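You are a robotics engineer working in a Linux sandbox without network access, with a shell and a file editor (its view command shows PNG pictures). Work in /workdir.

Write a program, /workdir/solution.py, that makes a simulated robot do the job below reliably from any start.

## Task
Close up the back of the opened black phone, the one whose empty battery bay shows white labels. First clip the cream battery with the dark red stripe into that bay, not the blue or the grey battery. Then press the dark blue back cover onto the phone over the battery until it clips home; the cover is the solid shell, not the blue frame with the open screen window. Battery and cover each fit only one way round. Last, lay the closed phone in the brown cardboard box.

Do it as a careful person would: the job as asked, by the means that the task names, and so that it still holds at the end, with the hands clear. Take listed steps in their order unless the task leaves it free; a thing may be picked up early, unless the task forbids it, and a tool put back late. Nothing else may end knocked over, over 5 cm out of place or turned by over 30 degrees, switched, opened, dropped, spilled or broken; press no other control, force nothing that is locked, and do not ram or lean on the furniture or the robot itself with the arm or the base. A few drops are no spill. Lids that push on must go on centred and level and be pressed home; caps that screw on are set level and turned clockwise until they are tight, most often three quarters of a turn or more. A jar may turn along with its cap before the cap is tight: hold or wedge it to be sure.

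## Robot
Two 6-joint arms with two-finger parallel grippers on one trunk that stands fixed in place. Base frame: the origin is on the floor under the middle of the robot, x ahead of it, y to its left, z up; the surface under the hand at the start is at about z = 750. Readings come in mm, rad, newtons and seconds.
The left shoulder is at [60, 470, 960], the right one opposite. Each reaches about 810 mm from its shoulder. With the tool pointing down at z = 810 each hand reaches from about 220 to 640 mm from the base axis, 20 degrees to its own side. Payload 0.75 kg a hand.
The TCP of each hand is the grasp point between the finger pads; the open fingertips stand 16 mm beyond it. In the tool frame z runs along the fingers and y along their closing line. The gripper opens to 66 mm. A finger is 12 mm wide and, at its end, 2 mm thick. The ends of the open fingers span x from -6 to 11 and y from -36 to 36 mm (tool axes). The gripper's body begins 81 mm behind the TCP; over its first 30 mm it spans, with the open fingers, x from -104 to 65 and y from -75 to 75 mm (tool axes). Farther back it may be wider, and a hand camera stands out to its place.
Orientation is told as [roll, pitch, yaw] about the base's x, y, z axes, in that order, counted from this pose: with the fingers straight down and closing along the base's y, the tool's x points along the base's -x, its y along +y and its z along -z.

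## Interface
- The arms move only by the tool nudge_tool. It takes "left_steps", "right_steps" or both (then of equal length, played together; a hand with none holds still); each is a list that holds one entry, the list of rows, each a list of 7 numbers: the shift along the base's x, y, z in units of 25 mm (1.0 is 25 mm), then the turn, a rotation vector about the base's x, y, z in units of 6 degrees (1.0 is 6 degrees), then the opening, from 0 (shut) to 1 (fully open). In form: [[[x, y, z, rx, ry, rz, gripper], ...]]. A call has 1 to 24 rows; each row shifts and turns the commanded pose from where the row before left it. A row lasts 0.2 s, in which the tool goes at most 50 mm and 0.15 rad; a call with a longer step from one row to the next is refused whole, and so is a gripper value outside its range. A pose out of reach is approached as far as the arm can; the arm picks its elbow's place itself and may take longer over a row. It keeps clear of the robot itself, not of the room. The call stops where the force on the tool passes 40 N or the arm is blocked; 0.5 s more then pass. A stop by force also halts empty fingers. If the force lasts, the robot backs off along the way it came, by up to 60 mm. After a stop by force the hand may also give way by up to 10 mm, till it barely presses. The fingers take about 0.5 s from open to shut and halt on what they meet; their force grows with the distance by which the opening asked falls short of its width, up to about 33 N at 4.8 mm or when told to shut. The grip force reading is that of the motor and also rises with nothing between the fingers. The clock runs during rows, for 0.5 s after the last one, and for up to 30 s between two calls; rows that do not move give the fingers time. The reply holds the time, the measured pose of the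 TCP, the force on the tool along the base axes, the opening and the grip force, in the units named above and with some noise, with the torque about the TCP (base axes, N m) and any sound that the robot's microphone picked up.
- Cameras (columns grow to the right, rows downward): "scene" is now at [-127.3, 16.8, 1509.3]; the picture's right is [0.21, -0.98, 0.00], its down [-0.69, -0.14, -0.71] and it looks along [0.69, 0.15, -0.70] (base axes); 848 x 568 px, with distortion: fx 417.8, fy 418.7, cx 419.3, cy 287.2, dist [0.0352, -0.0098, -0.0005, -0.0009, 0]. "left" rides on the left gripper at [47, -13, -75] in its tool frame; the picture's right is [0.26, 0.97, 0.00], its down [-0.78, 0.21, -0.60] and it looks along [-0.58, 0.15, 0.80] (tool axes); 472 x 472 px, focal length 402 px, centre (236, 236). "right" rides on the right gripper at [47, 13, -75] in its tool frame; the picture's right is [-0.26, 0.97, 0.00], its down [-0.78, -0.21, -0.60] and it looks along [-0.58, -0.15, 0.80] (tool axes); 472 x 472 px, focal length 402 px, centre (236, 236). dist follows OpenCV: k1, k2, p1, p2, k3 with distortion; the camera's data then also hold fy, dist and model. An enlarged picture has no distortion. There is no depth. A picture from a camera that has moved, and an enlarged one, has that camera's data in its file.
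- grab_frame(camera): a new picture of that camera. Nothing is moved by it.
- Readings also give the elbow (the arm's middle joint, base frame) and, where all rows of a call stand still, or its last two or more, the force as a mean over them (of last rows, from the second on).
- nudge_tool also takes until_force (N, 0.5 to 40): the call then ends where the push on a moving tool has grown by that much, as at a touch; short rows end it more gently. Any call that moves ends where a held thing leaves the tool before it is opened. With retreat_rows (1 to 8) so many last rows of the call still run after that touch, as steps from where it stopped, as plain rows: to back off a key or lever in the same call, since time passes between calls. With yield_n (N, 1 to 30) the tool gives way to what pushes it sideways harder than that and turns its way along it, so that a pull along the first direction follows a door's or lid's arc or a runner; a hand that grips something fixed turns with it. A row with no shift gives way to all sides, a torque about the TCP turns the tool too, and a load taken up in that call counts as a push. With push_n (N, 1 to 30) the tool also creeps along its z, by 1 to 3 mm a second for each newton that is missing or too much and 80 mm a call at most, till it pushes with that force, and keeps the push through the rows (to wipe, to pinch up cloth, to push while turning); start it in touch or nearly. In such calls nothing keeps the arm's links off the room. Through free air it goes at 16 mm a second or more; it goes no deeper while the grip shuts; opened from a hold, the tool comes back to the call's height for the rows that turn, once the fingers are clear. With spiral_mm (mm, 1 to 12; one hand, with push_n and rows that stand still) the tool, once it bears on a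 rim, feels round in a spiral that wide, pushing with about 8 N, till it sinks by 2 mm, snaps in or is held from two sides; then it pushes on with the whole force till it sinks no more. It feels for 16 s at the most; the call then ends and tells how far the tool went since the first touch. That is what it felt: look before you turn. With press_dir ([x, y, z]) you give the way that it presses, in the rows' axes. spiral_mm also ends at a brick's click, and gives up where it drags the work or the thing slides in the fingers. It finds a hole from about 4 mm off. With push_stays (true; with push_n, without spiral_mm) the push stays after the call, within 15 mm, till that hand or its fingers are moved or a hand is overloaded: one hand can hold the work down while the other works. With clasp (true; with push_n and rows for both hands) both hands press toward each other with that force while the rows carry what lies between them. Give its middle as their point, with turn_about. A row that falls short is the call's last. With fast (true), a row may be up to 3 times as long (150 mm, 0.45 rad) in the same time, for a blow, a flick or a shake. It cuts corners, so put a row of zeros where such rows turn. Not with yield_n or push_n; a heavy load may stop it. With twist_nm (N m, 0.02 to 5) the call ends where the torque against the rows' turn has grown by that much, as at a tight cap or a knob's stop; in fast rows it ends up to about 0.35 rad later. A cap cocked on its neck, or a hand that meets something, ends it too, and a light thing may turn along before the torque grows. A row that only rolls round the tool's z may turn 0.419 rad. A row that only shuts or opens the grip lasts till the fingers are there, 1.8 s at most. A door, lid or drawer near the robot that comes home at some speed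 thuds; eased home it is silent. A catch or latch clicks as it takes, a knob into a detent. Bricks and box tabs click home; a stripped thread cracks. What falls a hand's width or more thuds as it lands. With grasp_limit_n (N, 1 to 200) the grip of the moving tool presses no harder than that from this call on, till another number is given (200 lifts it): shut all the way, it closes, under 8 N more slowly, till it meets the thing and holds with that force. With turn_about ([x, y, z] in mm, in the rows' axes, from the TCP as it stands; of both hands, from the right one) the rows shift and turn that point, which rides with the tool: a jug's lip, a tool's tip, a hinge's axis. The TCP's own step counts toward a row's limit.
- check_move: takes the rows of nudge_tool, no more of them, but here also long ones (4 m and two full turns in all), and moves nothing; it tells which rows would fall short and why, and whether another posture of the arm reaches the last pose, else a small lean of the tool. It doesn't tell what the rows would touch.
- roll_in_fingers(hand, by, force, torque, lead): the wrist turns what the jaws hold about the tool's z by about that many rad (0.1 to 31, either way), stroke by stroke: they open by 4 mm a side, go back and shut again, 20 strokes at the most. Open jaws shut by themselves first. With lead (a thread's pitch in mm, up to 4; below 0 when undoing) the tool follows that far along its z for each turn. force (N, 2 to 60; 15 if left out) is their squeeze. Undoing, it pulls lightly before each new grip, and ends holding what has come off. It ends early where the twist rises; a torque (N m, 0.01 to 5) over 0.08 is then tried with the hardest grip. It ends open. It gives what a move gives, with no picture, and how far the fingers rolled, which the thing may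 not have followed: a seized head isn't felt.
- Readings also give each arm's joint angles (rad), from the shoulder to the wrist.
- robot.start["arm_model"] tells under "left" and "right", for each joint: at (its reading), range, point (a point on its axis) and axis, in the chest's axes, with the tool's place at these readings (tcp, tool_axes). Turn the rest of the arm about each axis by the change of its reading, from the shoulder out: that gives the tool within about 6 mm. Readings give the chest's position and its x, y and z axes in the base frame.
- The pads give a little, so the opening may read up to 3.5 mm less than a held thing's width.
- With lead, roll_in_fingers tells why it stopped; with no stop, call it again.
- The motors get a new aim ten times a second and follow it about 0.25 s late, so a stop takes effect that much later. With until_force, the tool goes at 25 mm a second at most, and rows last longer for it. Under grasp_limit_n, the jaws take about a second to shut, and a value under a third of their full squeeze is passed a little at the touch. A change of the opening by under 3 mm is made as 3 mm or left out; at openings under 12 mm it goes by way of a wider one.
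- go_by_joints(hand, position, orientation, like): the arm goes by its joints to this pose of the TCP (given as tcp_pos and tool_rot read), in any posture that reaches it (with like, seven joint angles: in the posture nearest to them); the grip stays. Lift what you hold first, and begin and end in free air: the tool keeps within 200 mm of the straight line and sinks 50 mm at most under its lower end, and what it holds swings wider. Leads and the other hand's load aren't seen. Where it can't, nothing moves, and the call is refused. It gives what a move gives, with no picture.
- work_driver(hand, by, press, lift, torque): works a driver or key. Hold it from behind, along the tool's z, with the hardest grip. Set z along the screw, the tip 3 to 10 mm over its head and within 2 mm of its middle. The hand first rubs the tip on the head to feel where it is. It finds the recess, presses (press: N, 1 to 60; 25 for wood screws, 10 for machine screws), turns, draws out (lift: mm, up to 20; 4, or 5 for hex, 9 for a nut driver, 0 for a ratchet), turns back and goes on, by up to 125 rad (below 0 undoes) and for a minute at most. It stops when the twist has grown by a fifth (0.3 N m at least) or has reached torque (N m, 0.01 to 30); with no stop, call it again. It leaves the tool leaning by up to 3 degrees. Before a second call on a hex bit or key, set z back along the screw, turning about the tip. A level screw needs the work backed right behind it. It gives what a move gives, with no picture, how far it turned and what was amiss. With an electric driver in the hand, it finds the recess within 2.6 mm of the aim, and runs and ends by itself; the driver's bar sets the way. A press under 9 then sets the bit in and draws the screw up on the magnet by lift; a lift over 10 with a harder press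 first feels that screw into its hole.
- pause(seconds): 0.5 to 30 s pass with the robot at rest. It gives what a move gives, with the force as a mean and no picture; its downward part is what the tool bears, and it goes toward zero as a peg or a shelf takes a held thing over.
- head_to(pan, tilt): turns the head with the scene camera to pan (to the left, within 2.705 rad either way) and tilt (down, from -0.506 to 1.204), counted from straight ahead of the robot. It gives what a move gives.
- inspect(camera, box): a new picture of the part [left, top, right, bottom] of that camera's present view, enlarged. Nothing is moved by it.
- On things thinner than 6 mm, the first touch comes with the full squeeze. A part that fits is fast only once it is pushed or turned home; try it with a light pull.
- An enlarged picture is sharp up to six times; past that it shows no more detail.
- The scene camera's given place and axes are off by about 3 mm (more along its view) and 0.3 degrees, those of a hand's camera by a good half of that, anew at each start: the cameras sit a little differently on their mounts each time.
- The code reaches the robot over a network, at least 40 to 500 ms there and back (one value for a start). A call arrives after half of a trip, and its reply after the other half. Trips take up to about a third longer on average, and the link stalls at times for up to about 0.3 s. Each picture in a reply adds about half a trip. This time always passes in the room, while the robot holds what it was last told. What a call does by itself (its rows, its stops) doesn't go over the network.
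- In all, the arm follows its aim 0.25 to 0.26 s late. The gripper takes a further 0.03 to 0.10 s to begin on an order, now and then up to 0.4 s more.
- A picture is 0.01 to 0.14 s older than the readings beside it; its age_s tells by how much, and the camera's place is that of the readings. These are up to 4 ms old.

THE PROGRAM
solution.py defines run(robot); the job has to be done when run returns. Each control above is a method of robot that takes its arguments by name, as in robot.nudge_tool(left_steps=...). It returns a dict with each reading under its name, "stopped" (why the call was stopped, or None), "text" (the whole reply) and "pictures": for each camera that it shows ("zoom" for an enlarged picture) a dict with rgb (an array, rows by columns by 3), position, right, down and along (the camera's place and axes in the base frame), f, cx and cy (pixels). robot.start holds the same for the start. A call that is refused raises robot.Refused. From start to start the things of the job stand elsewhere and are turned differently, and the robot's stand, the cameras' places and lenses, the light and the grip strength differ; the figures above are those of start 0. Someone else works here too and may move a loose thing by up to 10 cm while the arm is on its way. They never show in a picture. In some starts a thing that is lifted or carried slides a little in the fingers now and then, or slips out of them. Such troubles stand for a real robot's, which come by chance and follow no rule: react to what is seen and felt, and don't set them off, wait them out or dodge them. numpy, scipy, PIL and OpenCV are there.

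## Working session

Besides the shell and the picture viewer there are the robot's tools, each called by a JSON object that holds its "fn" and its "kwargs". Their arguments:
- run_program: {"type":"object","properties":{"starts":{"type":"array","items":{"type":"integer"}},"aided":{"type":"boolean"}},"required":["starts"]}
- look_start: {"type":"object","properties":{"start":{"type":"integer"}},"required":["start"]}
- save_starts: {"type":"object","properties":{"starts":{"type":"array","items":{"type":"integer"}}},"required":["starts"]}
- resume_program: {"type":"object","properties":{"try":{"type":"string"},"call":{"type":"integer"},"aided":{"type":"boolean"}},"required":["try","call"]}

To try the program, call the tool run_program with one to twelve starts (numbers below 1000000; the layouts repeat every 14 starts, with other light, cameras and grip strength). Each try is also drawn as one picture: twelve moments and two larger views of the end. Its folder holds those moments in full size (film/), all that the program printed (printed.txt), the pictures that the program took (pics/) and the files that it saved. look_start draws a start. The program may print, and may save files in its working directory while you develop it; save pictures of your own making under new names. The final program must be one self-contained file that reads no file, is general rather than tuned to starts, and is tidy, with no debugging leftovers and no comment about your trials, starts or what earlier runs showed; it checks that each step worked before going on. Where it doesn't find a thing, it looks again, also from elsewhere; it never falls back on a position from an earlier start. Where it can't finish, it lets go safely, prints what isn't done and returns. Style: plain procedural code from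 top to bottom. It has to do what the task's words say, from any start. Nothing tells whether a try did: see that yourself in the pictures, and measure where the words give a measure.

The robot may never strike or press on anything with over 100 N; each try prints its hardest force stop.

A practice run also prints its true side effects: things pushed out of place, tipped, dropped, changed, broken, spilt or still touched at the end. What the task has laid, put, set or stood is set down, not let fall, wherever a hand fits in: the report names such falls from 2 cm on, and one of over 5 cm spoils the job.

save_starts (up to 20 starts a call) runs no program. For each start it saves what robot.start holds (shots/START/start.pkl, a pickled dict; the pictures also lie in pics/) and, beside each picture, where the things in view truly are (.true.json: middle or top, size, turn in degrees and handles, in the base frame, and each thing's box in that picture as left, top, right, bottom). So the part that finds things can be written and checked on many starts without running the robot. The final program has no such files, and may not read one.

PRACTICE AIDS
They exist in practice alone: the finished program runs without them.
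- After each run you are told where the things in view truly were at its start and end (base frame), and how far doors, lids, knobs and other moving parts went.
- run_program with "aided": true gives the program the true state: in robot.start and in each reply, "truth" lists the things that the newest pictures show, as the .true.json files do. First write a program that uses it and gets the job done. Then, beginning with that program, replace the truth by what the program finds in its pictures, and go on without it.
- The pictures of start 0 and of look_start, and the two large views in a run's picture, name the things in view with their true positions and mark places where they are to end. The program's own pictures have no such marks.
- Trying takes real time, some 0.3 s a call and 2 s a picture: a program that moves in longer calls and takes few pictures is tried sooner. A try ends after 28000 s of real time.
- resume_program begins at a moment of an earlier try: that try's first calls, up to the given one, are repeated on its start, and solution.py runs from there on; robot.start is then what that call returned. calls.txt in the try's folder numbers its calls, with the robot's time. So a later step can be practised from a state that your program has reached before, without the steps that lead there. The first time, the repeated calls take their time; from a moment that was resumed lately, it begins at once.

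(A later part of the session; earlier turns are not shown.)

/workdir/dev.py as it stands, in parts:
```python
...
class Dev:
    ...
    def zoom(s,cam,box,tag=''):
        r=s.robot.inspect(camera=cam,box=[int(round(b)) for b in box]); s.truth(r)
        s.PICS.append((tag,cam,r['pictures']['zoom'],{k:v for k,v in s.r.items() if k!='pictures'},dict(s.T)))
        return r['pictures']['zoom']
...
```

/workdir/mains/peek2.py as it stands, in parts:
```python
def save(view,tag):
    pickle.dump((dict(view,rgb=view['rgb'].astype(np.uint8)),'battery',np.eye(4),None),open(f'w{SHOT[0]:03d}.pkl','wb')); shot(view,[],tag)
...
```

```bash
cd /workdir && grep -n "^def " src/f_job.py && sed -n '/^def box_walls/,$p' src/f_job.py
```

```text
25:def room_at(name, place, but=None):
31:def free_place(name):
40:def lay_out(name, pose, place):
52:def plan_turning(name, pose):
69:def turn_face_up(name, pose):
83:def put_in_free_place(name, pose):
96:def tuck_poses(hand, name, phone):
110:def rehearse(hand, name, phone, poses, grip):
123:def tuck_in(hand, name, poses, sightings):
147:def get_ready(name):
174:def at_work_place(phone, name, slack):
184:def seat_battery(guess):
196:def seat_cover(cover):
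220:def press_home(name, pose):
235:def fit_part(name, seat):
259:def box_walls():
263:def facing_back(hand, pose, swing):
269:def plan_laying(box):
298:def draw_nearer(box):
315:def over(hand, tool, height):
320:def lies_in(box, phone):
325:def lay_down(hand, tool, hang):
342:def box_stayed(hand, sighting):
352:def box_phone():
def box_walls():
    return [body for name, body in world["bodies"].items() if name.startswith("box")]


def facing_back(hand, pose, swing):
    """A level frame at the origin whose x points from pose back to the hand's shoulder, turned by swing degrees."""
    x, y = -outward(hand, pose)
    return turn(z=np.degrees(np.arctan2(y, x)) + SIDE[hand] * swing)


def plan_laying(box):
    """The hand, the tool's last pose and the grip's offset that lay the phone in the box with room all round, or None.

    The tool leans outward to reach that far, and its long block points back over the near wall.
    """
    grid = np.array(list(itertools.product(range(-32, 33, 8), range(-32, 33, 8), (0, 8, 15))))
    spots, walls = apply(box, grid + [0, 0, -46]), box_walls()
    options = []
    for hand, lean, swing in itertools.product(HANDS, range(10, 44, 3), range(-39, 66, 8)):
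        place = facing_back(hand, box, swing)
        tool = place @ grip_at(0, BOX_DEPTH, lean=lean)
        wrists = spots + tool[:3, 3] - 200 * (inv(arms[hand]["skew"]) @ tool)[:3, 2]
        stretch = norm(wrists[:, :2] - [60, 470 * SIDE[hand]], axis=1)
        reached = np.flatnonzero(stretch < 578)
        points = apply(tool, gripper_points(58))
        hand_room = clearance(points[points[:, 2] < 70] + spots[reached, None], walls)
        for offset in (0, 15, 30):
            phone_room = clearance(apply(place @ shift(-offset), outline("closed phone")) + spots[reached, None], walls)
            costs = (0.6 * lean + 0.15 * offset + grid[reached, 2] + 22 * (swing < 9) + 6 * (hand == "right")
                     + np.maximum(0, stretch[reached] - 548) ** 2 / 60
                     + 2.5 * np.maximum(0, 24 - phone_room) + 2.5 * np.maximum(0, 17 - hand_room))
            options += [(cost, hand, shift(*spots[index]) @ tool, offset)
                        for cost, index, clear in zip(costs, reached, (phone_room > 11) & (hand_room > 4)) if clear]
    for _, hand, tool, offset in sorted(options, key=lambda option: option[0]):
        if all(joints_for(hand, over(hand, tool, up)) is not None for up in range(-8, 113, 12)):
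            return hand, tool, offset
    return None


def draw_nearer(box):
    """Hook the fingers behind the box's near wall and draw the box about 3 cm toward the robot."""
    for lean, inside, hand in itertools.product(range(15, 51, 5), range(40, 90, 4), HANDS):
        back = facing_back(hand, box, 20)
        way = (inv(box) @ back)[:2, 0]
        to_wall = 1 / max(abs(way) / (size_of("box")[:2] / 2))
        tool = shift(*apply(box, [*(to_wall - inside) * way, 0])) @ back @ grip_at(0, 16, lean=lean)
        gap = clearance(apply(tool, gripper_points(14)), box_walls())
        if gap > 6 and within_reach(hand, (tool, over(hand, tool, 48)), 0.8):
            log("draw nearer", hand, lean, inside, gap, desc(tool))
            hover(hand, over(hand, tool, 48), 14)
            move(hand, tool, 6)
            glide(hand, shift(*apply(back, [52, 0, -10])) @ tool)
            rise(hand, 60)
            return


def over(hand, tool, height):
    """A pose above tool that needs no straighter an arm."""
    return shift(*-outward(hand, tool) * max(height, 0) ** 2 / 800, height) @ tool


def lies_in(box, phone):
    pose = inv(box) @ phone
    return np.all(abs(pose[:2, 3]) < size_of("box")[:2] / 2 - 20) and pose[2, 3] < -25 and tilt_of(pose) < 10


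def lay_down(hand, tool, hang):
    """Lower the phone, whose far end hangs by this much, to the box's floor and let go; gives its pose.

    The low end meets the floor first, then the phone turns level between the fingertips.
    """
    follow(hand, [reach(hand, over(hand, tool, hang + height)) for height in range(60, 10, -8)])
    for height in np.arange(hang + 4, -9, -7):
        move(hand, over(hand, tool, height), 4)
        pose, view = look(hand, "closed phone", tool_pose(hand) @ arms[hand]["held"], PIVOTING, least=0)
        arms[hand]["held"] = inv(view["tool"]) @ pose
        log("down", round(height), "slope", round(tilt_of(pose), 1), reading(hand, "contact_force"), tool_pose(hand)[:3, 3] - tool[:3, 3])
        if tilt_of(pose) < 11 or not holds(hand):
            break
    let_go(hand, 7.5)
    return look(hand, "closed phone", pose)[0]


def box_stayed(hand, sighting):
    """Whether the head camera, looking past the arm, sees the box where it did before."""
    view, slack = area_view(FAR_AREA), max(0, world["setbacks"] - 1)
    hide_arm(view, hand)
    seen, shares = fit(view, "box", sighting, [10, 10, 1, 0.5, 0.5, 10], (8, 5, 3, 2))
    note(view, "box", seen, shares)
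    offset = gap_between(seen, sighting)
    return merit_of(shares) > 0.6 - 0.05 * slack and norm(offset[:2]) < 7 + slack and abs(offset[5]) < 0.09


def box_phone():
    """Carry the closed phone to the box and lay it in, unless it lies there already."""
    sighting = find("box")
    phone = find("closed phone")
    if lies_in(sighting, phone):
        return
    box = shift(z=BENCH - lowest("box", sighting)) @ sighting
    remember("box", box)
    plan = plan_laying(box)
    if plan is None:
        draw_nearer(box)
        raise Trouble("the box stood too far off")
    hand, tool, offset = plan
    log("laying", hand, desc(inv(box) @ tool @ inv(grip_at(0, BOX_DEPTH))), offset, joints_for(hand, tool).round(3).tolist())
    grips = [grip_at(offset, BOX_DEPTH), grip_at(-offset, BOX_DEPTH, turned=True)]
    grips = [grip for grip in grips if tilt_of(phone) < 8 and grip_room(hand, "closed phone", phone, grip) > 5]
    if not grips:
        put_in_free_place("closed phone", phone)
        raise Trouble(f"the closed phone lay awkwardly for the {hand} hand")
    grip = min(grips, key=lambda entry: abs(joints_for(hand, phone @ entry)[5] - joints_for(hand, tool)[5]))
    held = pick_up(hand, "closed phone", phone, grip, (5, 3, 1.6))
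    hang = (60 - offset) * np.sin(np.radians(tilt_of(inv(box) @ tool @ held)))
    travel(hand, shift(*-15 * outward(hand, tool)) @ over(hand, tool, 71 + hang), margin=24)   # the arm sags out there
    in_hand(hand)
    if not box_stayed(hand, sighting):
        raise Trouble("the box is no longer where it was")
    move(hand, over(hand, tool, 71 + hang), 10)
    try:
        phone = lay_down(hand, tool, hang)
    finally:
        move(hand, over(hand, tool, 90), 12)
    log("lies", desc(inv(box) @ phone))
    if not lies_in(box, phone):
        raise Trouble("the phone does not lie flat in the box")
```

View /workdir/runs/071_start123/film.png

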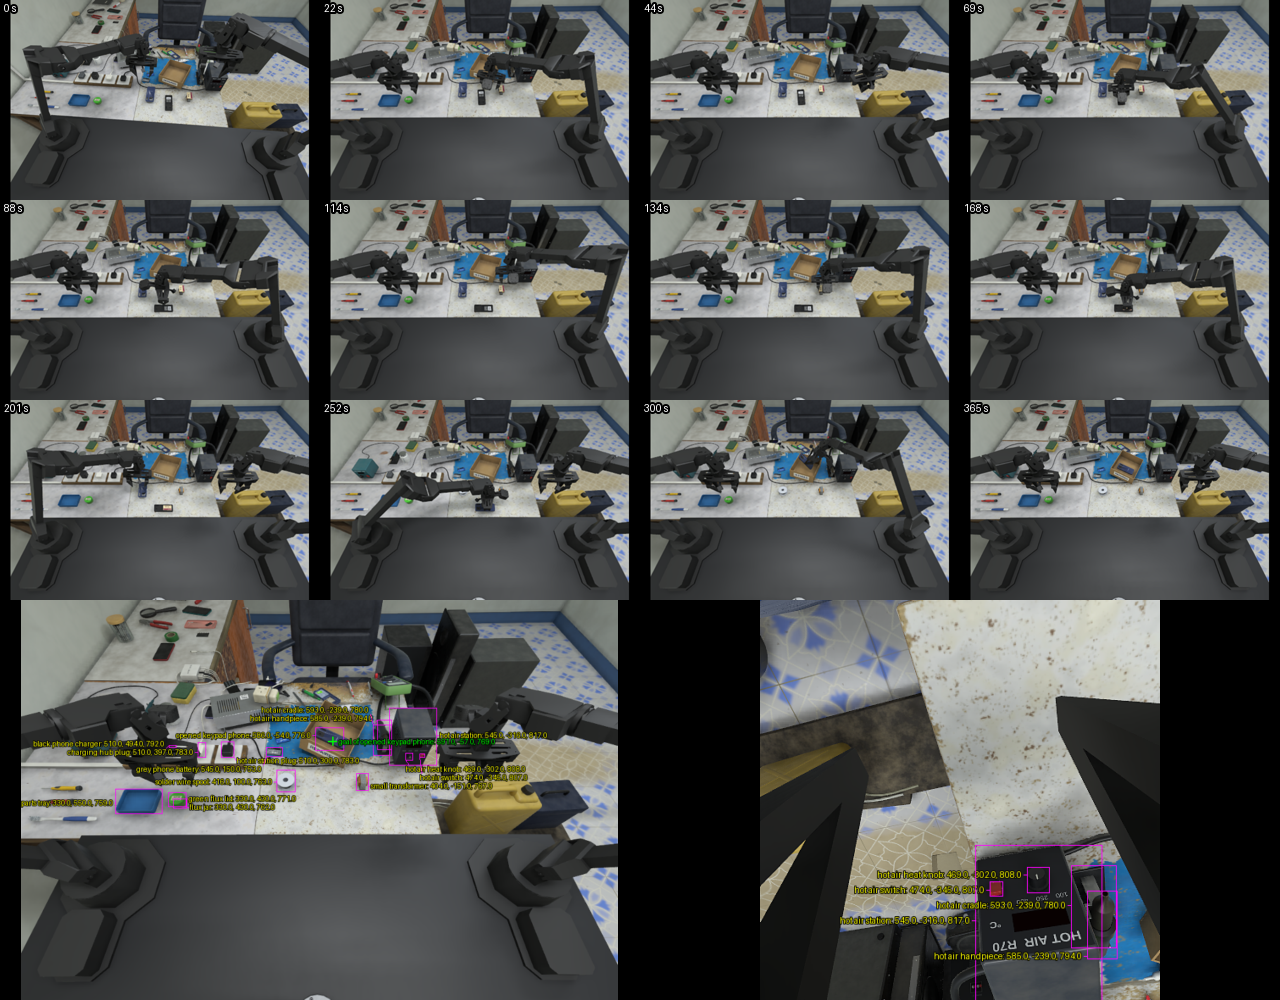

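```bash
cd /workdir && cat runs/071_start123/printed.txt | tail -40; tail -40 runs/071_start123/calls.txt | cut -c1-200; ls runs/071_start123/pics | tail -20
```

```text
Trouble while trying to clip the battery into the phone: the right arm was stopped: stopped in row 4 (right hand): the held thing left the tool; the commanded pose is now the measured one
Trouble while trying to lay the phone in the box: the phone does not lie flat in the box
Done.
196 278.4 s nudge_tool
197 278.5 s grab_frame
198 280.0 s nudge_tool
199 280.1 s grab_frame
200 281.6 s nudge_tool
201 281.7 s grab_frame
202 284.0 s nudge_tool
203 285.4 s nudge_tool
204 285.5 s grab_frame
205 291.8 s nudge_tool
206 291.9 s grab_frame
207 293.0 s inspect
208 294.3 s nudge_tool
209 300.0 s nudge_tool
210 302.4 s nudge_tool
211 306.8 s nudge_tool
212 306.9 s grab_frame
213 310.3 s nudge_tool
214 310.4 s grab_frame
215 314.9 s nudge_tool
216 315.0 s grab_frame
217 320.0 s nudge_tool
218 320.1 s grab_frame
219 324.3 s nudge_tool
220 324.4 s grab_frame
221 329.1 s nudge_tool
222 329.2 s grab_frame
223 333.9 s nudge_tool
224 334.0 s grab_frame
225 338.1 s nudge_tool
226 338.3 s grab_frame
227 340.5 s nudge_tool
228 344.5 s nudge_tool
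229 344.6 s grab_frame
230 350.0 s nudge_tool
231 355.9 s nudge_tool
232 357.3 s nudge_tool
233 357.4 s inspect
234 357.9 s inspect
235 365.4 s inspect
250_right.json
250_right.png
253_right.json
253_right.png
255_right.json
255_right.png
257_right.json
257_right.png
259_right.json
259_right.png
262_right.json
262_right.png
265_right.json
265_right.png
270_zoom.json
270_zoom.png
271_zoom.json
271_zoom.png
272_zoom.json
272_zoom.png
```

```bash
cd /workdir && ls runs/071_start123/pics/*.png | tail -16 && python3 - <<'E'
from PIL import Image
import glob
fs=sorted(glob.glob('runs/071_start123/pics/*.png'))[-16:]
ims=[Image.open(f).convert('RGB') for f in fs]
W=400
out=Image.new('RGB',(W*4,W*4))
from PIL import ImageDraw
for i,(im,f) in enumerate(zip(ims,fs)):
    im=im.copy(); im.thumbnail((W,W)); ImageDraw.Draw(im).text((3,3),f.split('/')[-1],fill='yellow')
    out.paste(im,(W*(i%4),W*(i//4)))
out.save('tmp/m.png')
E
```

```text
runs/071_start123/pics/234_right.png
runs/071_start123/pics/237_right.png
runs/071_start123/pics/239_right.png
runs/071_start123/pics/240_zoom.png
runs/071_start123/pics/246_right.png
runs/071_start123/pics/248_right.png
runs/071_start123/pics/250_right.png
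runs/071_start123/pics/253_right.png
runs/071_start123/pics/255_right.png
runs/071_start123/pics/257_right.png
runs/071_start123/pics/259_right.png
runs/071_start123/pics/262_right.png
runs/071_start123/pics/265_right.png
runs/071_start123/pics/270_zoom.png
runs/071_start123/pics/271_zoom.png
runs/071_start123/pics/272_zoom.png
```

View /workdir/tmp/m.png

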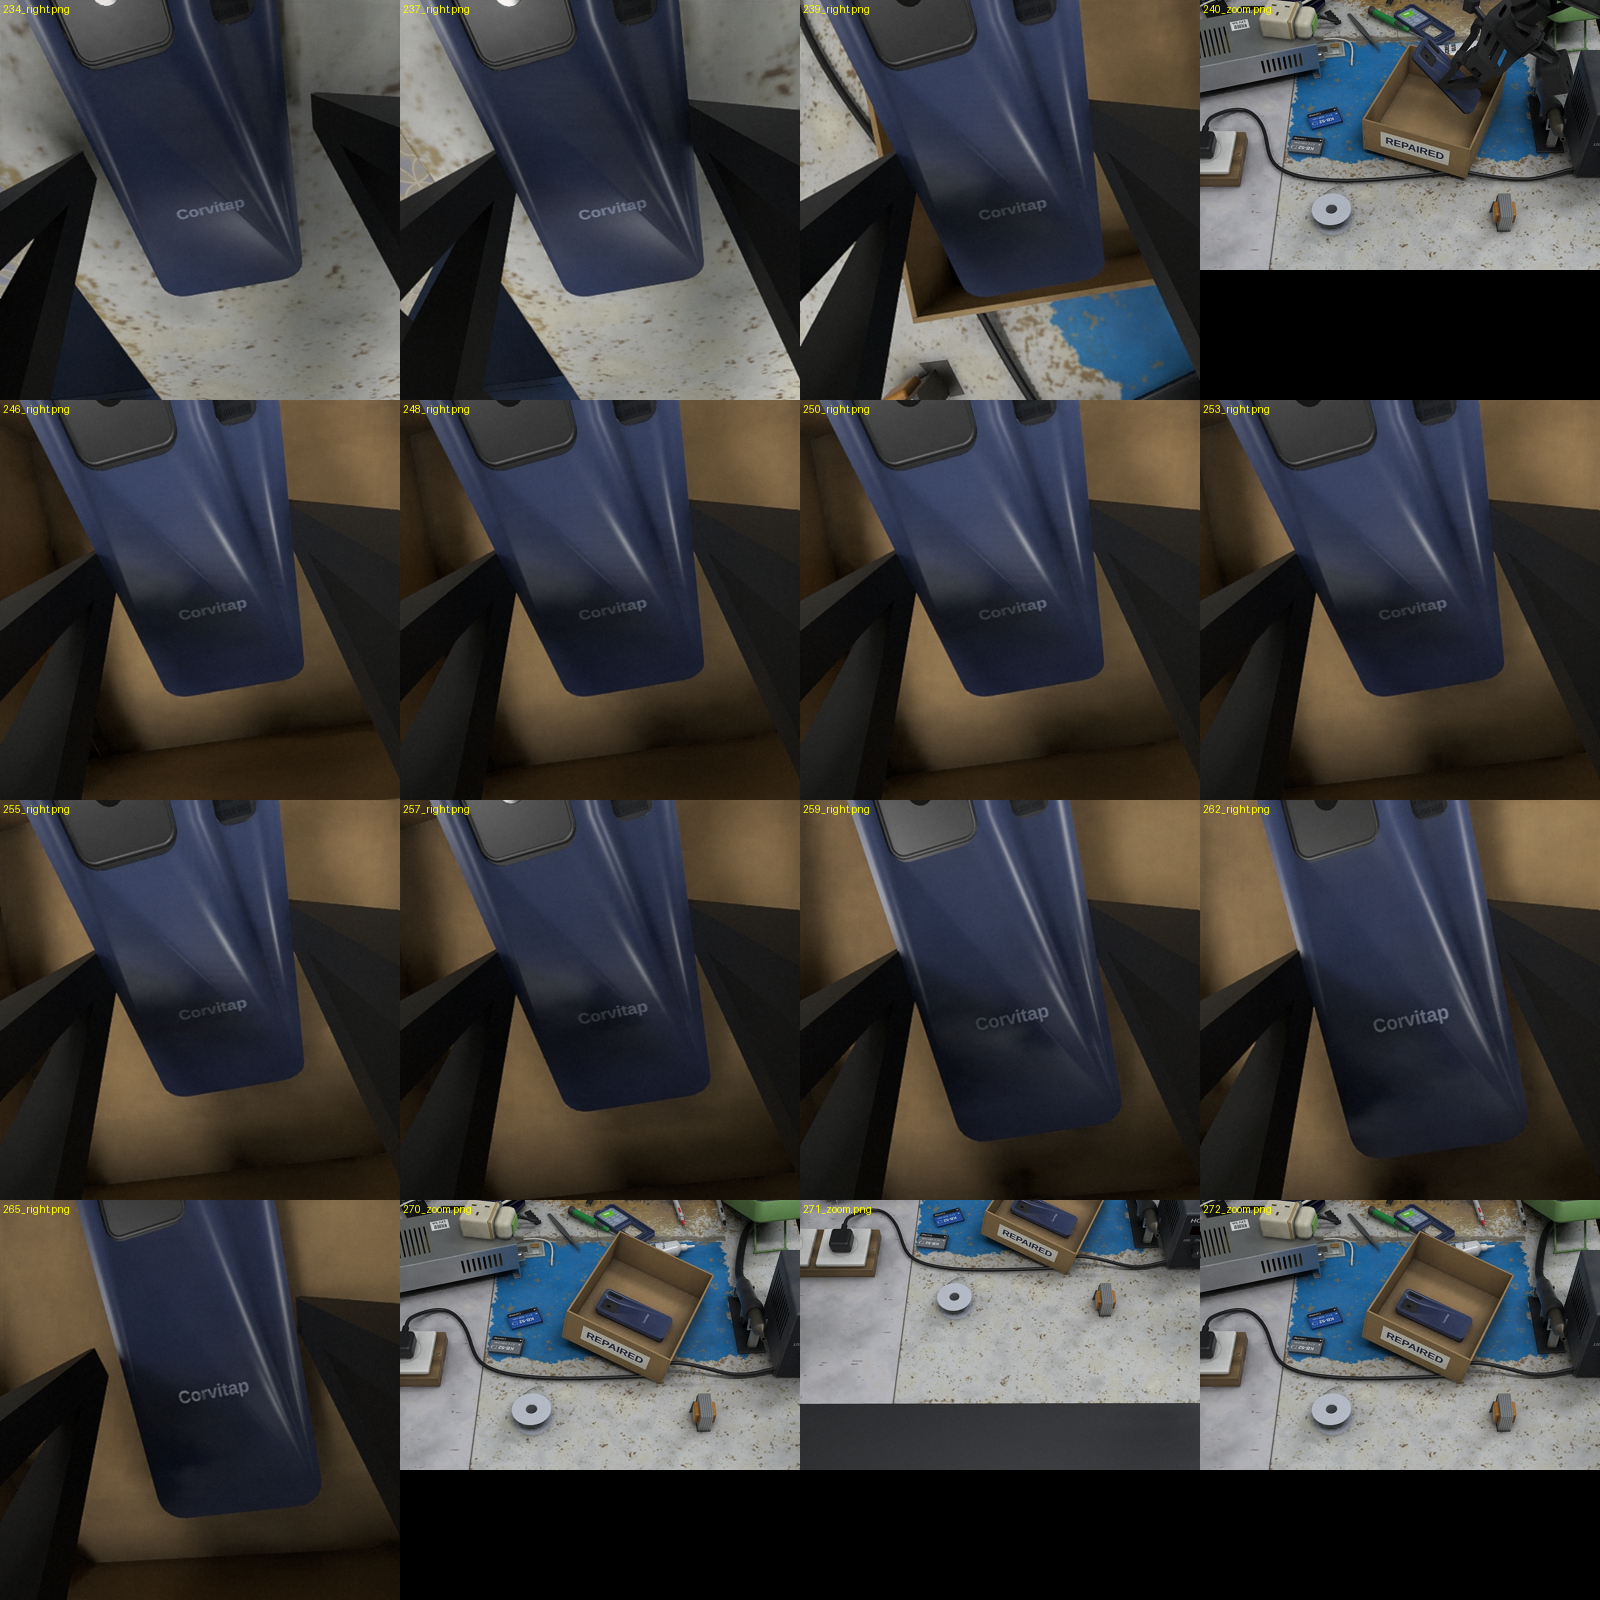

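```bash
cd /workdir && python3 - <<'E'
from PIL import Image
import glob
fs=sorted(glob.glob('runs/071_start123/pics/*zoom.png'))
print([ (f.split('/')[-1],Image.open(f).size) for f in fs][-8:])
a=Image.open(fs[-6]).convert('RGB'); 
for k in range(4,9):
    print(fs[-k])
ims=[Image.open('runs/071_start123/pics/'+n).convert('RGB') for n in ('240_zoom.png','270_zoom.png')]
w,h=ims[0].size
out=Image.new('RGB',(1500,760))
for i,im in enumerate(ims):
    c=im.crop((int(w*0.3),0,int(w*0.95),int(h*0.9))).resize((750,700),Image.LANCZOS)
    out.paste(c,(750*i,0))
out.save('tmp/m.png')
E
```

```text
[('153_zoom.png', (848, 572)), ('154_zoom.png', (848, 572)), ('220_zoom.png', (848, 572)), ('221_zoom.png', (848, 572)), ('240_zoom.png', (848, 572)), ('270_zoom.png', (848, 572)), ('271_zoom.png', (848, 572)), ('272_zoom.png', (848, 572))]
runs/071_start123/pics/240_zoom.png
runs/071_start123/pics/221_zoom.png
runs/071_start123/pics/220_zoom.png
runs/071_start123/pics/154_zoom.png
runs/071_start123/pics/153_zoom.png
```

View /workdir/tmp/m.png

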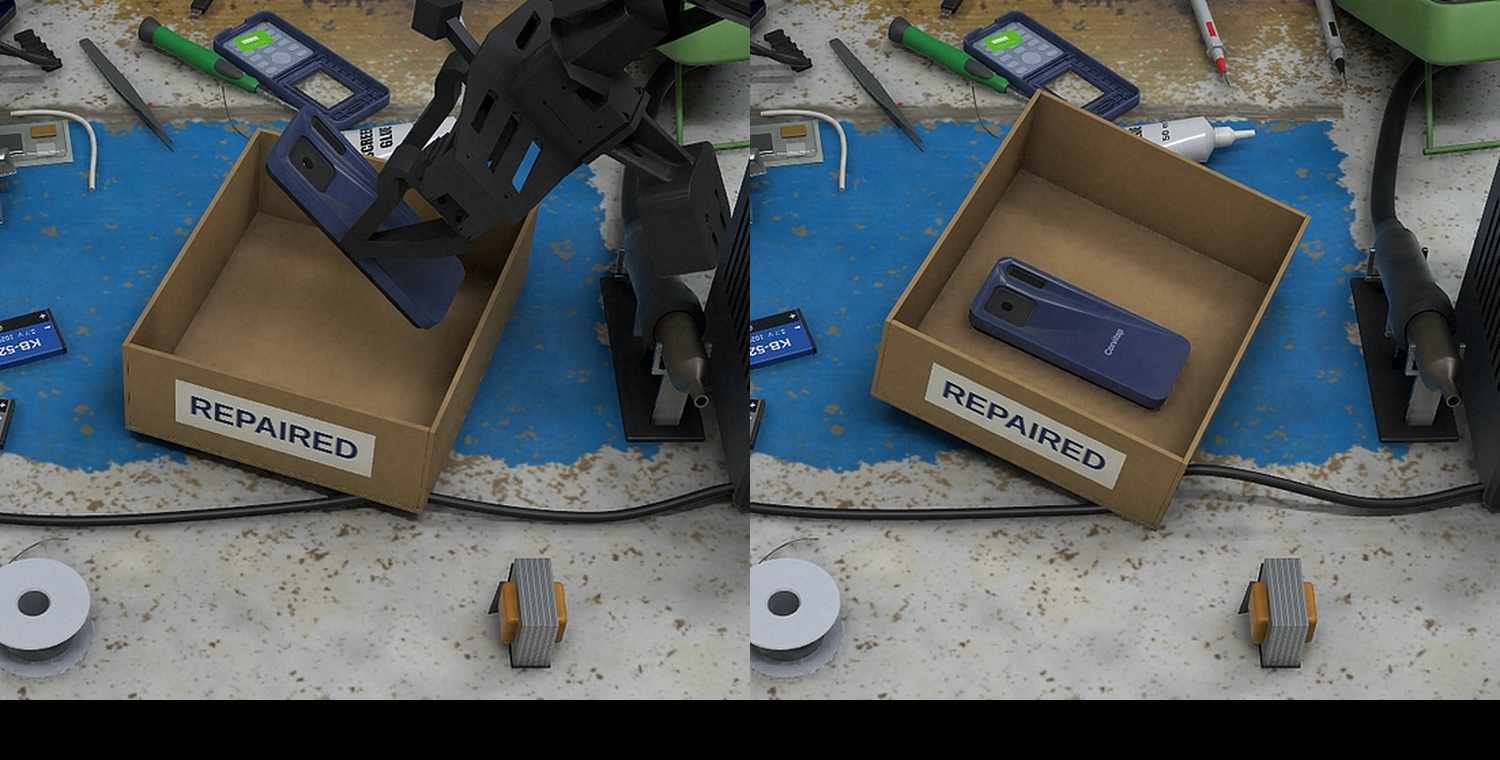

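```bash
cd /workdir && ls runs/070_start109 runs/070_start25 && grep -n -A40 "^laying\| laying" runs/070_start109/out.txt | cut -c1-260 | tail -60; cat mains/far.py; cat src/g_run.py; cat dev.py | head -120
```

```text
runs/070_start109:
calls.txt
film
film.png
out.txt
pics
printed.txt
solution.py
state_battery_tucked_79.pkl
state_cover_tucked_137.pkl
state_step0_11.pkl
state_step1_92.pkl
state_step2_154.pkl
state_step3_203.pkl
state_trouble_198.pkl
trace.txt
v000.jpg
v001.jpg
v002.jpg
v003.jpg
v004.jpg
v005.jpg
v006.jpg
v007.jpg
v008.jpg
v009.jpg
v010.jpg
v011.jpg
v012.jpg
v013.jpg
v014.jpg
v015.jpg
v016.jpg
v017.jpg
v018.jpg
v019.jpg
v020.jpg
v021.jpg
v022.jpg
v023.jpg
v024.jpg
v025.jpg
v026.jpg
v027.jpg
v028.jpg
v029.jpg
v030.jpg
v031.jpg
v032.jpg
v033.jpg
v034.jpg
v035.jpg
v036.jpg
v037.jpg
v038.jpg
v039.jpg
v040.jpg
v041.jpg
v042.jpg
v043.jpg
v044.jpg
v045.jpg
v046.jpg
v047.jpg
v048.jpg
v049.jpg
v050.jpg
v051.jpg
v052.jpg
v053.jpg
v054.jpg
v055.jpg
v056.jpg
v057.jpg
v058.jpg
v059.jpg
v060.jpg
v061.jpg
v062.jpg
v063.jpg
v064.jpg
v065.jpg
v066.jpg
v067.jpg
v068.jpg
w000.pkl
w001.pkl
w002.pkl
w003.pkl
w004.pkl
w005.pkl
w006.pkl
w007.pkl
w008.pkl
w009.pkl
w010.pkl
w011.pkl
w012.pkl
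w013.pkl
w014.pkl
w015.pkl
w016.pkl
w017.pkl
w018.pkl
w019.pkl
w020.pkl
w021.pkl
w022.pkl
w023.pkl
w024.pkl
w025.pkl
w026.pkl
w027.pkl
w028.pkl
w029.pkl
w030.pkl
w031.pkl
w032.pkl
w033.pkl
w034.pkl
w035.pkl
w036.pkl
w037.pkl
w038.pkl
w039.pkl
w040.pkl
w041.pkl
w042.pkl
w043.pkl
w044.pkl
w045.pkl
w046.pkl
w047.pkl
w048.pkl
w049.pkl
w050.pkl
w051.pkl
w052.pkl
w053.pkl
w054.pkl
w055.pkl
w056.pkl
w057.pkl
w058.pkl
w059.pkl
w060.pkl
w061.pkl
w062.pkl
w063.pkl
w064.pkl
w065.pkl
w066.pkl
w067.pkl
w068.pkl

runs/070_start25:
calls.txt
film
film.png
out.txt
pics
printed.txt
solution.py
state_battery_tucked_79.pkl
state_cover_tucked_137.pkl
state_step0_11.pkl
state_step1_92.pkl
state_step2_154.pkl
state_step3_195.pkl
trace.txt
v000.jpg
v001.jpg
v002.jpg
v003.jpg
v004.jpg
v005.jpg
v006.jpg
v007.jpg
v008.jpg
v009.jpg
v010.jpg
v011.jpg
v012.jpg
v013.jpg
v014.jpg
v015.jpg
v016.jpg
v017.jpg
v018.jpg
v019.jpg
v020.jpg
v021.jpg
v022.jpg
v023.jpg
v024.jpg
v025.jpg
v026.jpg
v027.jpg
v028.jpg
v029.jpg
v030.jpg
v031.jpg
v032.jpg
v033.jpg
v034.jpg
v035.jpg
v036.jpg
v037.jpg
v038.jpg
v039.jpg
v040.jpg
v041.jpg
v042.jpg
v043.jpg
v044.jpg
v045.jpg
v046.jpg
v047.jpg
v048.jpg
v049.jpg
v050.jpg
v051.jpg
v052.jpg
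v053.jpg
v054.jpg
v055.jpg
v056.jpg
v057.jpg
v058.jpg
v059.jpg
v060.jpg
v061.jpg
v062.jpg
v063.jpg
v064.jpg
v065.jpg
v066.jpg
w000.pkl
w001.pkl
w002.pkl
w003.pkl
w004.pkl
w005.pkl
w006.pkl
w007.pkl
w008.pkl
w009.pkl
w010.pkl
w011.pkl
w012.pkl
w013.pkl
w014.pkl
w015.pkl
w016.pkl
w017.pkl
w018.pkl
w019.pkl
w020.pkl
w021.pkl
w022.pkl
w023.pkl
w024.pkl
w025.pkl
w026.pkl
w027.pkl
w028.pkl
w029.pkl
w030.pkl
w031.pkl
w032.pkl
w033.pkl
w034.pkl
w035.pkl
w036.pkl
w037.pkl
w038.pkl
w039.pkl
w040.pkl
w041.pkl
w042.pkl
w043.pkl
w044.pkl
w045.pkl
w046.pkl
w047.pkl
w048.pkl
w049.pkl
w050.pkl
w051.pkl
w052.pkl
w053.pkl
w054.pkl
w055.pkl
w056.pkl
w057.pkl
w058.pkl
w059.pkl
w060.pkl
w061.pkl
w062.pkl
w063.pkl
w064.pkl
w065.pkl
w066.pkl
97:   laying right [ 15.9   3.6 -39.1] rpy [ 3.4 34.  92. ] 0 [0.552, 1.083, 0.815, 0.52, 0.891, 2.146]
98-  [52] #162 closed phone [289.6 -40.1 761.4] rpy [  1.8   0.4 -91.9] body:0.98 windows:1.00 
99-  [53] #165 closed phone [287.4 -39.2 760.6] rpy [  1.6  -0.4 -91.8] body:1.00 
100-  [54] #167 closed phone [286.8 -39.7 760.5] rpy [  1.3   0.1 -91.8] body:1.00 windows:1.00 
101-  [55] #169 closed phone [286.7 -39.7 760.5] rpy [  1.4   0.1 -91.9] body:1.00 windows:1.00 
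102-   miss [ 1.   0.3 -1.1]
103-  [56] #172 closed phone [287.9 -38.9 774.8] rpy [  1.3  -0.4 -91.7] body:1.00 windows:1.00 
104-  [57] #174 closed phone [555.  -71.8 871.5] rpy [  -0.5   32.7 -112.4] body:0.89 windows:0.81 
105-  [58] #175 box [595.6 -57.7 818.2] rpy [  0.   -2.9 158.5] body:0.98 
106-  [59] #180 closed phone [575.1 -54.  812.3] rpy [  -0.3   33.4 -111.5] body:0.74 windows:0.65 
107-   down 37 slope 33.4 [6.9 5.1 3.7] [-3.   0.2 34.6]
108-  [60] #182 closed phone [577.4 -55.3 808.1] rpy [  -0.2   34.5 -111.6] body:0.74 windows:0.62 
109-   down 30 slope 34.5 [6.9 3.8 4.5] [-1.3 -0.6 30. ]
110-  [61] #184 closed phone [579.5 -55.8 805.4] rpy [   0.9   35.6 -110.7] body:0.53 windows:0.68 
111-   down 23 slope 35.6 [4.6 1.4 4.2] [ 0.5 -1.1 26.2]
112-  [62] #186 closed phone [579.4 -52.8 800.4] rpy [  -0.3   31.2 -111.8] body:0.81 windows:0.20 
113-   down 16 slope 31.2 [9.7 5.2 5.8] [-1.2 -0.  17.5]
114-  [63] #188 closed phone [579.3 -54.6 794.6] rpy [   0.4   31.4 -111.1] body:0.51 windows:0.72 
115-   down 9 slope 31.4 [2.8 1.  7.8] [-0.3  2.5 14.1]
116-  [64] #190 closed phone [576.4 -59.1 782.1] rpy [  -0.3    9.4 -111.3] body:0.50 windows:0.57 
117-   down 2 slope 9.4 [-22.5 -12.3   8.3] [-3.4 -0.9 -3. ]
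118-  [65] #192 closed phone [579.6 -59.7 781.9] rpy [  -0.5    6.4 -111.7] body:0.51 windows:0.56 
119-   down -5 slope 6.4 [-2.8 -0.6  8.1] [-0.9 -1.6 -5.4]
120-   BYSTANDER box for repaired phones # 194 [594. -57. 785. -21.] -> [589. -60. 794. -23.]
121-  [66] #195 closed phone [574.5 -55.3 775.2] rpy [   2.8   10.9 -112.3] body:0.97 windows:0.90 
122-   lies [ 18.8   5.6 -40.6] rpy [ 5.7 10.9 89.7]
123-Trouble while trying to lay the phone in the box: the phone does not lie flat in the box
124-   TRUTH phone[573, -54, 772] yaw -112 tilt 10 battery[565, -74, 770] yaw -112 tilt 10 cover[573, -54, 775] yaw -112 tilt 10
125-KEPT trouble call 198
126-  [67] #201 box [590.7 -63.8 821.8] rpy [ -8.9   0.9 155.8] body:0.93 
127-  [68] #203 closed phone [570.1 -54.3 783. ] rpy [   0.5    9.6 -113.1] body:1.00 windows:0.86 
128-KEPT step3 call 203
129-Done.
def test(robot):
    restore(robot,('064_start109',161))
    for h in HANDS: arms[h]['lead']=SAGGED.copy(); arms[h]['opening']=float(robot.start[h+'_opening']); arms[h]['load']=None
    clear_hands(); work(robot,3)


# ---------------------------------------------------------------- the run

def look_round():
    """Turn the head to the bench, check both hand cameras, and note what stands where."""
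    for hand in HANDS:
        set_opening(hand, FULL_OPEN)
        park(hand)
    call("head_to", pan=0.0, tilt=1.0)
    picture = call("grab_frame", camera="scene")["pictures"]["scene"]
    world["head"] = view_of(picture, camera_pose(picture))
    for hand in HANDS:
        if not calibrate(hand):
            move(hand, shift(260, SIDE[hand] * 90, 900) @ DOWN, 35)
            calibrate(hand)
            park(hand)
    for name in PARTS:
        remember_stand(name, find(name))
    find("box")


def clear_hands():
    """Lay down whatever is still held, and take both hands away."""
    for hand in HANDS:
        if holds(hand):
            with contextlib.suppress(Trouble):
                in_hand(hand)
            set_down(hand, free_place(arms[hand]["load"]))
        arms[hand]["load"] = None
        park(hand)


STEPS = [("find the things", look_round),
         ("clip the battery into the phone", lambda: fit_part("battery", seat_battery)),
         ("press the back cover home", lambda: fit_part("cover", seat_cover)),
         ("lay the phone in the box", box_phone)]
ATTEMPTS = 15


def achieve(text, step):
    """Do a step, and after any trouble do it anew from where things now lie; tells whether it was done."""
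    world["setbacks"] = 0
    for attempt in range(ATTEMPTS):
        try:
            if attempt:
                keep("trouble", step=text)
                clear_hands()
            step()
            return True
        except (Trouble, world["robot"].Refused, ValueError, cv2.error) as trouble:
            print(f"Trouble while trying to {text}: {trouble}")
            log(truth())
            world["setbacks"] += 1
    return False


def begin(robot):
    world.update(robot=robot, readings=robot.start, bodies={})
    for hand in HANDS:
        mount = inv(read_pose(hand)) @ camera_pose(robot.start["pictures"][hand])
        arms[hand].update({"skew": np.eye(4), "lead": np.zeros(6), "opening": FULL_OPEN, "load": None,
                           "given mount": mount, "mount": mount})
import numpy as np, cv2, pickle
from kin import *
np.set_printoptions(suppress=True,linewidth=200,precision=2)
def Rz(y,p=0,r=0): return Rot.from_euler('z',y,degrees=True).as_matrix()@Rot.from_euler('y',p,degrees=True).as_matrix()@Rot.from_euler('x',r,degrees=True).as_matrix()@D
def proj(c,P):
    d=np.array(P)-c['position']; z=d@c['along']
    return np.stack([c['cx']+c['f']*(d@c['right'])/z, c['cy']+c['f']*(d@c['down'])/z],-1)
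class Dev:
    def __init__(s,robot):
        s.robot=robot; s.r=robot.start; s.C={h:pose(robot.start,h) for h in ('left','right')}; s.g={'left':1.,'right':1.}; s.LOG=[]; s.PICS=[]
        s.T={}
        s.truth(robot.start)
    def truth(s,r):
        for t in r.get('truth') or []:
            if 'centre' in t: s.T[t['name']]=t
    def move(s,h,p,R,g=None,tag='',hold=0,step=25,**kw):
        if g is not None: s.g[h]=g
        g=s.g[h]
        p0,R0=s.C[h]
        d=np.array(p)-p0; w=Rot.from_matrix(R@R0.T).as_rotvec()
        n=int(min(24-hold,max(1,np.ceil(np.linalg.norm(d)/step),np.ceil(np.linalg.norm(w)/0.12))))
        row=list(d/n/25)+list(np.degrees(w)/n/6)+[g]
        r=s.r=s.robot.nudge_tool(**{h+'_steps':[[row]*n+[[0]*6+[g]]*hold]},**kw)
        s.C[h]=(np.array(p,float),R)
        pm,Rm=pose(r,h)
        print(tag,h,np.round(p,1),'err',np.round(pm-p,1),np.round(np.degrees(Rot.from_matrix(Rm@R.T).as_rotvec()),2),'F',r[h+'_contact_force'],r[h+'_opening'],r['time'],r['stopped'],extra(r))
        s.LOG.append((tag,h,s.C[h],{k:v for k,v in r.items() if k!='pictures'}))
        return r
    def zoom(s,cam,box,tag=''):
        r=s.robot.inspect(camera=cam,box=[int(round(b)) for b in box]); s.truth(r)
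        s.PICS.append((tag,cam,r['pictures']['zoom'],{k:v for k,v in s.r.items() if k!='pictures'},dict(s.T)))
        return r['pictures']['zoom']
    def grab(s,cam,tag=''):
        r=s.robot.grab_frame(camera=cam); s.truth(r)
        s.PICS.append((tag,cam,r['pictures'][cam],{k:v for k,v in s.r.items() if k!='pictures'},dict(s.T)))
        return r['pictures'][cam]
    def save(s):
        pickle.dump((s.robot.start.get('arm_model'),s.LOG,s.PICS),open('log.pkl','wb'))
def extra(r):
    keys=set(r)
    return [l for l in r['text'].split('\n') if l.split(':')[0] not in keys and 'joints allow' not in l]
```

```bash
cd /workdir && cat src/a_motion.py
```

```text
"""Close up a keypad phone: clip in its battery, press on its back cover, lay it in the box.

The head camera finds things by their edges and colours, and each hand's camera measures them
against its own fingers. The phone is first laid where both arms work well. Each part is tucked in
by one corner, drawn against two walls, and pressed until it is heard to snap. Every step is looked
at before the next one begins; after any trouble it is done anew from where things then lie.

Poses are 4x4 matrices in the base frame (mm).
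"""
import contextlib
import itertools

import cv2
import numpy as np
from numpy.linalg import inv, norm
from scipy import ndimage
from scipy.spatial.transform import Rotation

HANDS = ("left", "right")
SIDE = {"left": 1, "right": -1}
BENCH = 750.0
FULL_OPEN = 66.0
QUARTERS = (0, 90, 180, 270)
JOINTS = [0, 1, 3, 4, 5, 6]
DOWN = np.diag([-1.0, 1.0, -1.0, 1.0])
SLACK = np.array([0.8, 2.0, 3.0, 1.5, 3.0, 2.0]) / 1000   # a joint is not turned back for less than this (rad)
GIVE = np.array([0, 5.4, 3.8, 0, 0, 0]) / 1e6             # rad per N mm of shoulder and elbow
SAGGED = np.array([0, 5, 8, 0, -3.5, 0]) / 1000           # how the commands lead the joints after a stop (rad)
STRETCHED = 0.9                                           # elbow angle (rad) under which the arm is nearly straight

world = {"snaps": 0, "setbacks": 0, "bodies": {}}
arms = {hand: {} for hand in HANDS}


class Trouble(Exception):
    """A step went wrong; the text says how."""


# ---------------------------------------------------------------- geometry

def shift(x=0.0, y=0.0, z=0.0):
    pose = np.eye(4)
    pose[:3, 3] = x, y, z
    return pose


def spin(vector):
    pose = np.eye(4)
    pose[:3, :3] = Rotation.from_rotvec(vector).as_matrix()
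    return pose


def turn(x=0.0, y=0.0, z=0.0):
    return spin(np.radians([x, y, z]))


def rotvec(pose):
    return Rotation.from_matrix(pose[:3, :3]).as_rotvec()


def apply(pose, points):
    return np.asarray(points, float) @ pose[:3, :3].T + pose[:3, 3]


def placed(position, pose):
    """The orientation of pose at another position."""
    result = pose.copy()
    result[:3, 3] = position
    return result


def yaw_of(pose):
    return np.degrees(np.arctan2(pose[1, 0], pose[0, 0]))


def tilt_of(pose):
    return np.degrees(np.arccos(np.clip(pose[2, 2], -1, 1)))


def level(pose):
    return placed(pose[:3, 3], turn(z=yaw_of(pose)))


def gap_between(goal, pose):
    """Shift (mm) and rotation vector (rad) that lead from pose to goal."""
    return np.r_[goal[:3, 3] - pose[:3, 3], rotvec(goal @ inv(pose))]


# ---------------------------------------------------------------- arms

def call(name, **arguments):
    reply = getattr(world["robot"], name)(**arguments)
    if "left_tcp_pos" in reply:
        world["readings"] = reply
    world["snaps"] += "snap" in str(reply.get("heard", ""))
    return reply


def other(hand):
    return HANDS[1 - HANDS.index(hand)]


def reading(hand, name):
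    return np.array(world["readings"][f"{hand}_{name}"])


def read_pose(hand):
    pose = shift(*reading(hand, "tcp_pos"))
    pose[:3, :3] = Rotation.from_euler("xyz", reading(hand, "tool_rot")).as_matrix()
    return pose @ DOWN


def tool_pose(hand):
    """The tool's pose, with the error of the read orientation taken out."""
    pose = read_pose(hand)
    return placed(pose[:3, 3], arms[hand]["skew"] @ pose)


def forward(hand, angles):
    """The read pose of the tool at these joint angles, and its Jacobian."""
    model = world["robot"].start["arm_model"][hand]
    chain = shift(*world["robot"].start["chest position"])
    axes, points = [], []
    for joint, angle in zip(JOINTS, angles):
        axis, point = np.array(model["axis"][joint]), np.array(model["point"][joint])
        axes.append(chain[:3, :3] @ axis)
        points.append(apply(chain, point))
        chain = chain @ shift(*point) @ spin(axis * (angle - model["at"][joint])) @ shift(*-point)
    tool = shift(*model["tcp"])
    tool[:3, :3] = Rotation.from_matrix(np.transpose(model["tool_axes"])).as_matrix()
    tool = chain @ tool
    return tool, np.vstack([np.cross(axes, tool[:3, 3] - points).T, np.transpose(axes)])


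def solve(hand, pose, angles):
    """Joint angles near the given ones for a read pose, or None if it is out of reach."""
    angles = np.array(angles, float)
    for _ in range(40):
        tool, jacobian = forward(hand, angles)
        step = np.linalg.lstsq(jacobian, gap_between(pose, tool), rcond=None)[0]
        angles += step / max(1.0, abs(step).max() / 0.3)
        if abs(step).max() < 1e-5:
            return angles
    return None


def joints_now(hand):
    angles = reading(hand, "joint angles")[JOINTS]
    exact = solve(hand, read_pose(hand), angles)
    return angles if exact is None else exact


def joints_for(hand, goal):
    """Joint angles that bring the tool to goal, clear of the trunk and with some travel to spare, or None."""
    model = world["robot"].start["arm_model"][hand]
    pose = placed(goal[:3, 3], inv(arms[hand]["skew"]) @ goal)
    knuckles = apply(pose, list(itertools.product((-8, 8), (-33, 33), [-65])))
    angles = solve(hand, pose, np.array(model["at"])[JOINTS])
    if angles is None or knuckles[:, 0].min() < 208 - 0.3 * (goal[2, 3] - BENCH - 22):
        return None
    angles = (angles + np.pi) % (2 * np.pi) - np.pi
    low, high = np.array(model["range"])[JOINTS].T
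    inside = np.all(angles > low + 0.03) and np.all(angles < high - 0.03)
    return angles if inside and angles[2] > 0.4 and angles[4] > 0.2 else None


def reach(hand, goal):
    angles = joints_for(hand, goal)
    if angles is None:
        raise Trouble(f"the {hand} arm cannot reach {np.round(goal[:3, 3])}")
    return angles


def clear_of_body(hand, goal):
    """Ask the robot whether the arm keeps clear of its body at goal, with a little to spare."""
    step = gap_between(placed(goal[:3, 3] - [6, 0, 0], inv(arms[hand]["skew"]) @ goal), read_pose(hand))
    row = [*map(float, np.r_[step[:3] / 25, np.degrees(step[3:]) / 6]), 1.0]
    return "body" not in call("check_move", **{f"{hand}_steps": [[row]]})["text"]


def friction(hand, angles):
    """By how much each joint's command must lead the joint to keep it moving (rad)."""
    lever = abs(forward(hand, angles)[1][2, 1])
    return np.array([3.0, 2.8 + 0.0375 * lever, 8.0, 2.0, 3.5, 2.5]) / 1000


def send(hand, rows, **options):
    return call("nudge_tool", **{f"{hand}_steps": [[list(map(float, row)) for row in rows]]}, **options)


def still_rows(hand, count):
    return [[0.0] * 6 + [arms[hand]["opening"] / FULL_OPEN]] * count


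def rows_between(hand, commands):
    """Rows that lead the commanded pose through these joint angles."""
    poses = [forward(hand, angles)[0] for angles in commands]
    rows = []
    for first, last in zip(poses, poses[1:]):
        step = gap_between(last, first)
        pieces = int(np.ceil(max(norm(step[:3]) / 48, norm(step[3:]) / 0.145, 1)))
        rows += [[*step[:3] / 25 / pieces, *np.degrees(step[3:]) / 6 / pieces, arms[hand]["opening"] / FULL_OPEN]] * pieces
    return rows


def play(hand, rows):
    for index in range(0, len(rows), 24):
        stopped = send(hand, rows[index:index + 24])["stopped"]
        if stopped:
            arms[hand]["lead"] = SAGGED.copy()
            raise Trouble(f"the {hand} arm was stopped: {stopped}")


def way_to(hand, goal, pace):
    """Joint angles along the straight way to goal, about pace mm apart."""
    first, last = joints_now(hand), reach(hand, goal)
    origin = read_pose(hand)[:3, 3]
    swing = abs(last - first)[[0, 3, 4, 5]].sum()
    count = int(np.ceil(max(norm(goal[:3, 3] - origin) / pace, swing / min(0.13, 0.012 * pace), 2)))
    return [moved_to(hand, first + part * (last - first), origin + part * (goal[:3, 3] - origin))
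            for part in np.arange(1, count + 1) / count]


def moved_to(hand, angles, position):
    """Joint angles that bring the tool to position, turned as it is at the given angles."""
    result = solve(hand, placed(position, forward(hand, angles)[0]), angles)
    return angles if result is None else result


def in_turns(way, stretched):
    """The way, with shoulder and elbow taking turns where a nearly straight arm has them turn opposite ways.

    Their friction together would read as a force that stops the arm. The joint that lifts the hand goes first.
    """
    result = way[:1]
    for angles in way[1:]:
        step = angles - result[-1]
        if min(angles[2], result[-1][2]) > stretched or step[1] * step[2] >= 0:
            result.append(angles)
            continue
        pieces = int(np.ceil(abs(step[2]) / 0.07))
        for _ in range(pieces):
            lifted, there = result[-1] + np.minimum(step, 0) * [0, 1, 1, 0, 0, 0] / pieces, result[-1] + step / pieces
            result += [lifted, lifted, there, there]
    return result


def follow(hand, way, stretched=STRETCHED):
    """Go through a list of joint angles, leading every joint by its friction."""
    arm, first = arms[hand], joints_now(hand)
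    width = friction(hand, way[-1])
    way, lead, dragged = in_turns([first] + way, stretched), arm["lead"], first
    commands = [first + lead]
    for previous, angles in zip(way, way[1:]):
        step = angles - dragged
        moving = abs(step) > np.where(step * lead > 0, 0.0006, SLACK)
        lead = np.where(moving, np.sign(step) * width, np.clip(lead, -width, width))
        if angles[2] < stretched and lead[1] * lead[2] < 0:
            # the joint that waits leans the same way as the one that moves, so that their frictions cancel in the reading
            leaning = np.sign(lead[1:3] @ moving[1:3]) * min(0.6, 3 * (stretched - angles[2]))
            lead[1:3] = np.where(moving[1:3], lead[1:3], leaning * width[1:3])
            commands.append(previous + lead * [1, 0.5, 0.5, 1, 1, 1])
        dragged = np.where(moving, angles, dragged)
        commands.append(angles + lead)
    play(hand, rows_between(hand, commands) + still_rows(hand, 1))
    reached = joints_now(hand)
    arm["lead"] = np.where(abs(reached - first) > 0.012, lead, np.clip(way[-1] + lead - reached, -width, width))


def move(hand, goal, pace=22.0):
    follow(hand, way_to(hand, goal, pace))


def glide(hand, goal):
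    """A slow move in touch with the work, which keeps its height even with the arm fairly straight."""
    follow(hand, way_to(hand, goal, 3), STRETCHED - 0.15)


def bear_down(hand, newtons):
    """Add about this much downward push. Only shoulder and elbow take part, so that the tip does not wander."""
    arm, first = arms[hand], joints_now(hand)
    push = -forward(hand, first)[1][2] * newtons * GIVE
    play(hand, rows_between(hand, [first + arm["lead"] + push * part for part in (0, 0.4, 0.8, 1)]) + still_rows(hand, 2))
    arm["lead"] = arm["lead"] + push - (joints_now(hand) - first)
    return reading(hand, "contact_force")[2]


def ease_off(hand):
    """Take the push off, so that the hand stays where it is when the fingers open."""
    first = joints_now(hand)
    play(hand, rows_between(hand, [first + arms[hand]["lead"] * part for part in (1, 0.5, 0)]) + still_rows(hand, 1))
    arms[hand]["lead"] = first - joints_now(hand)
```

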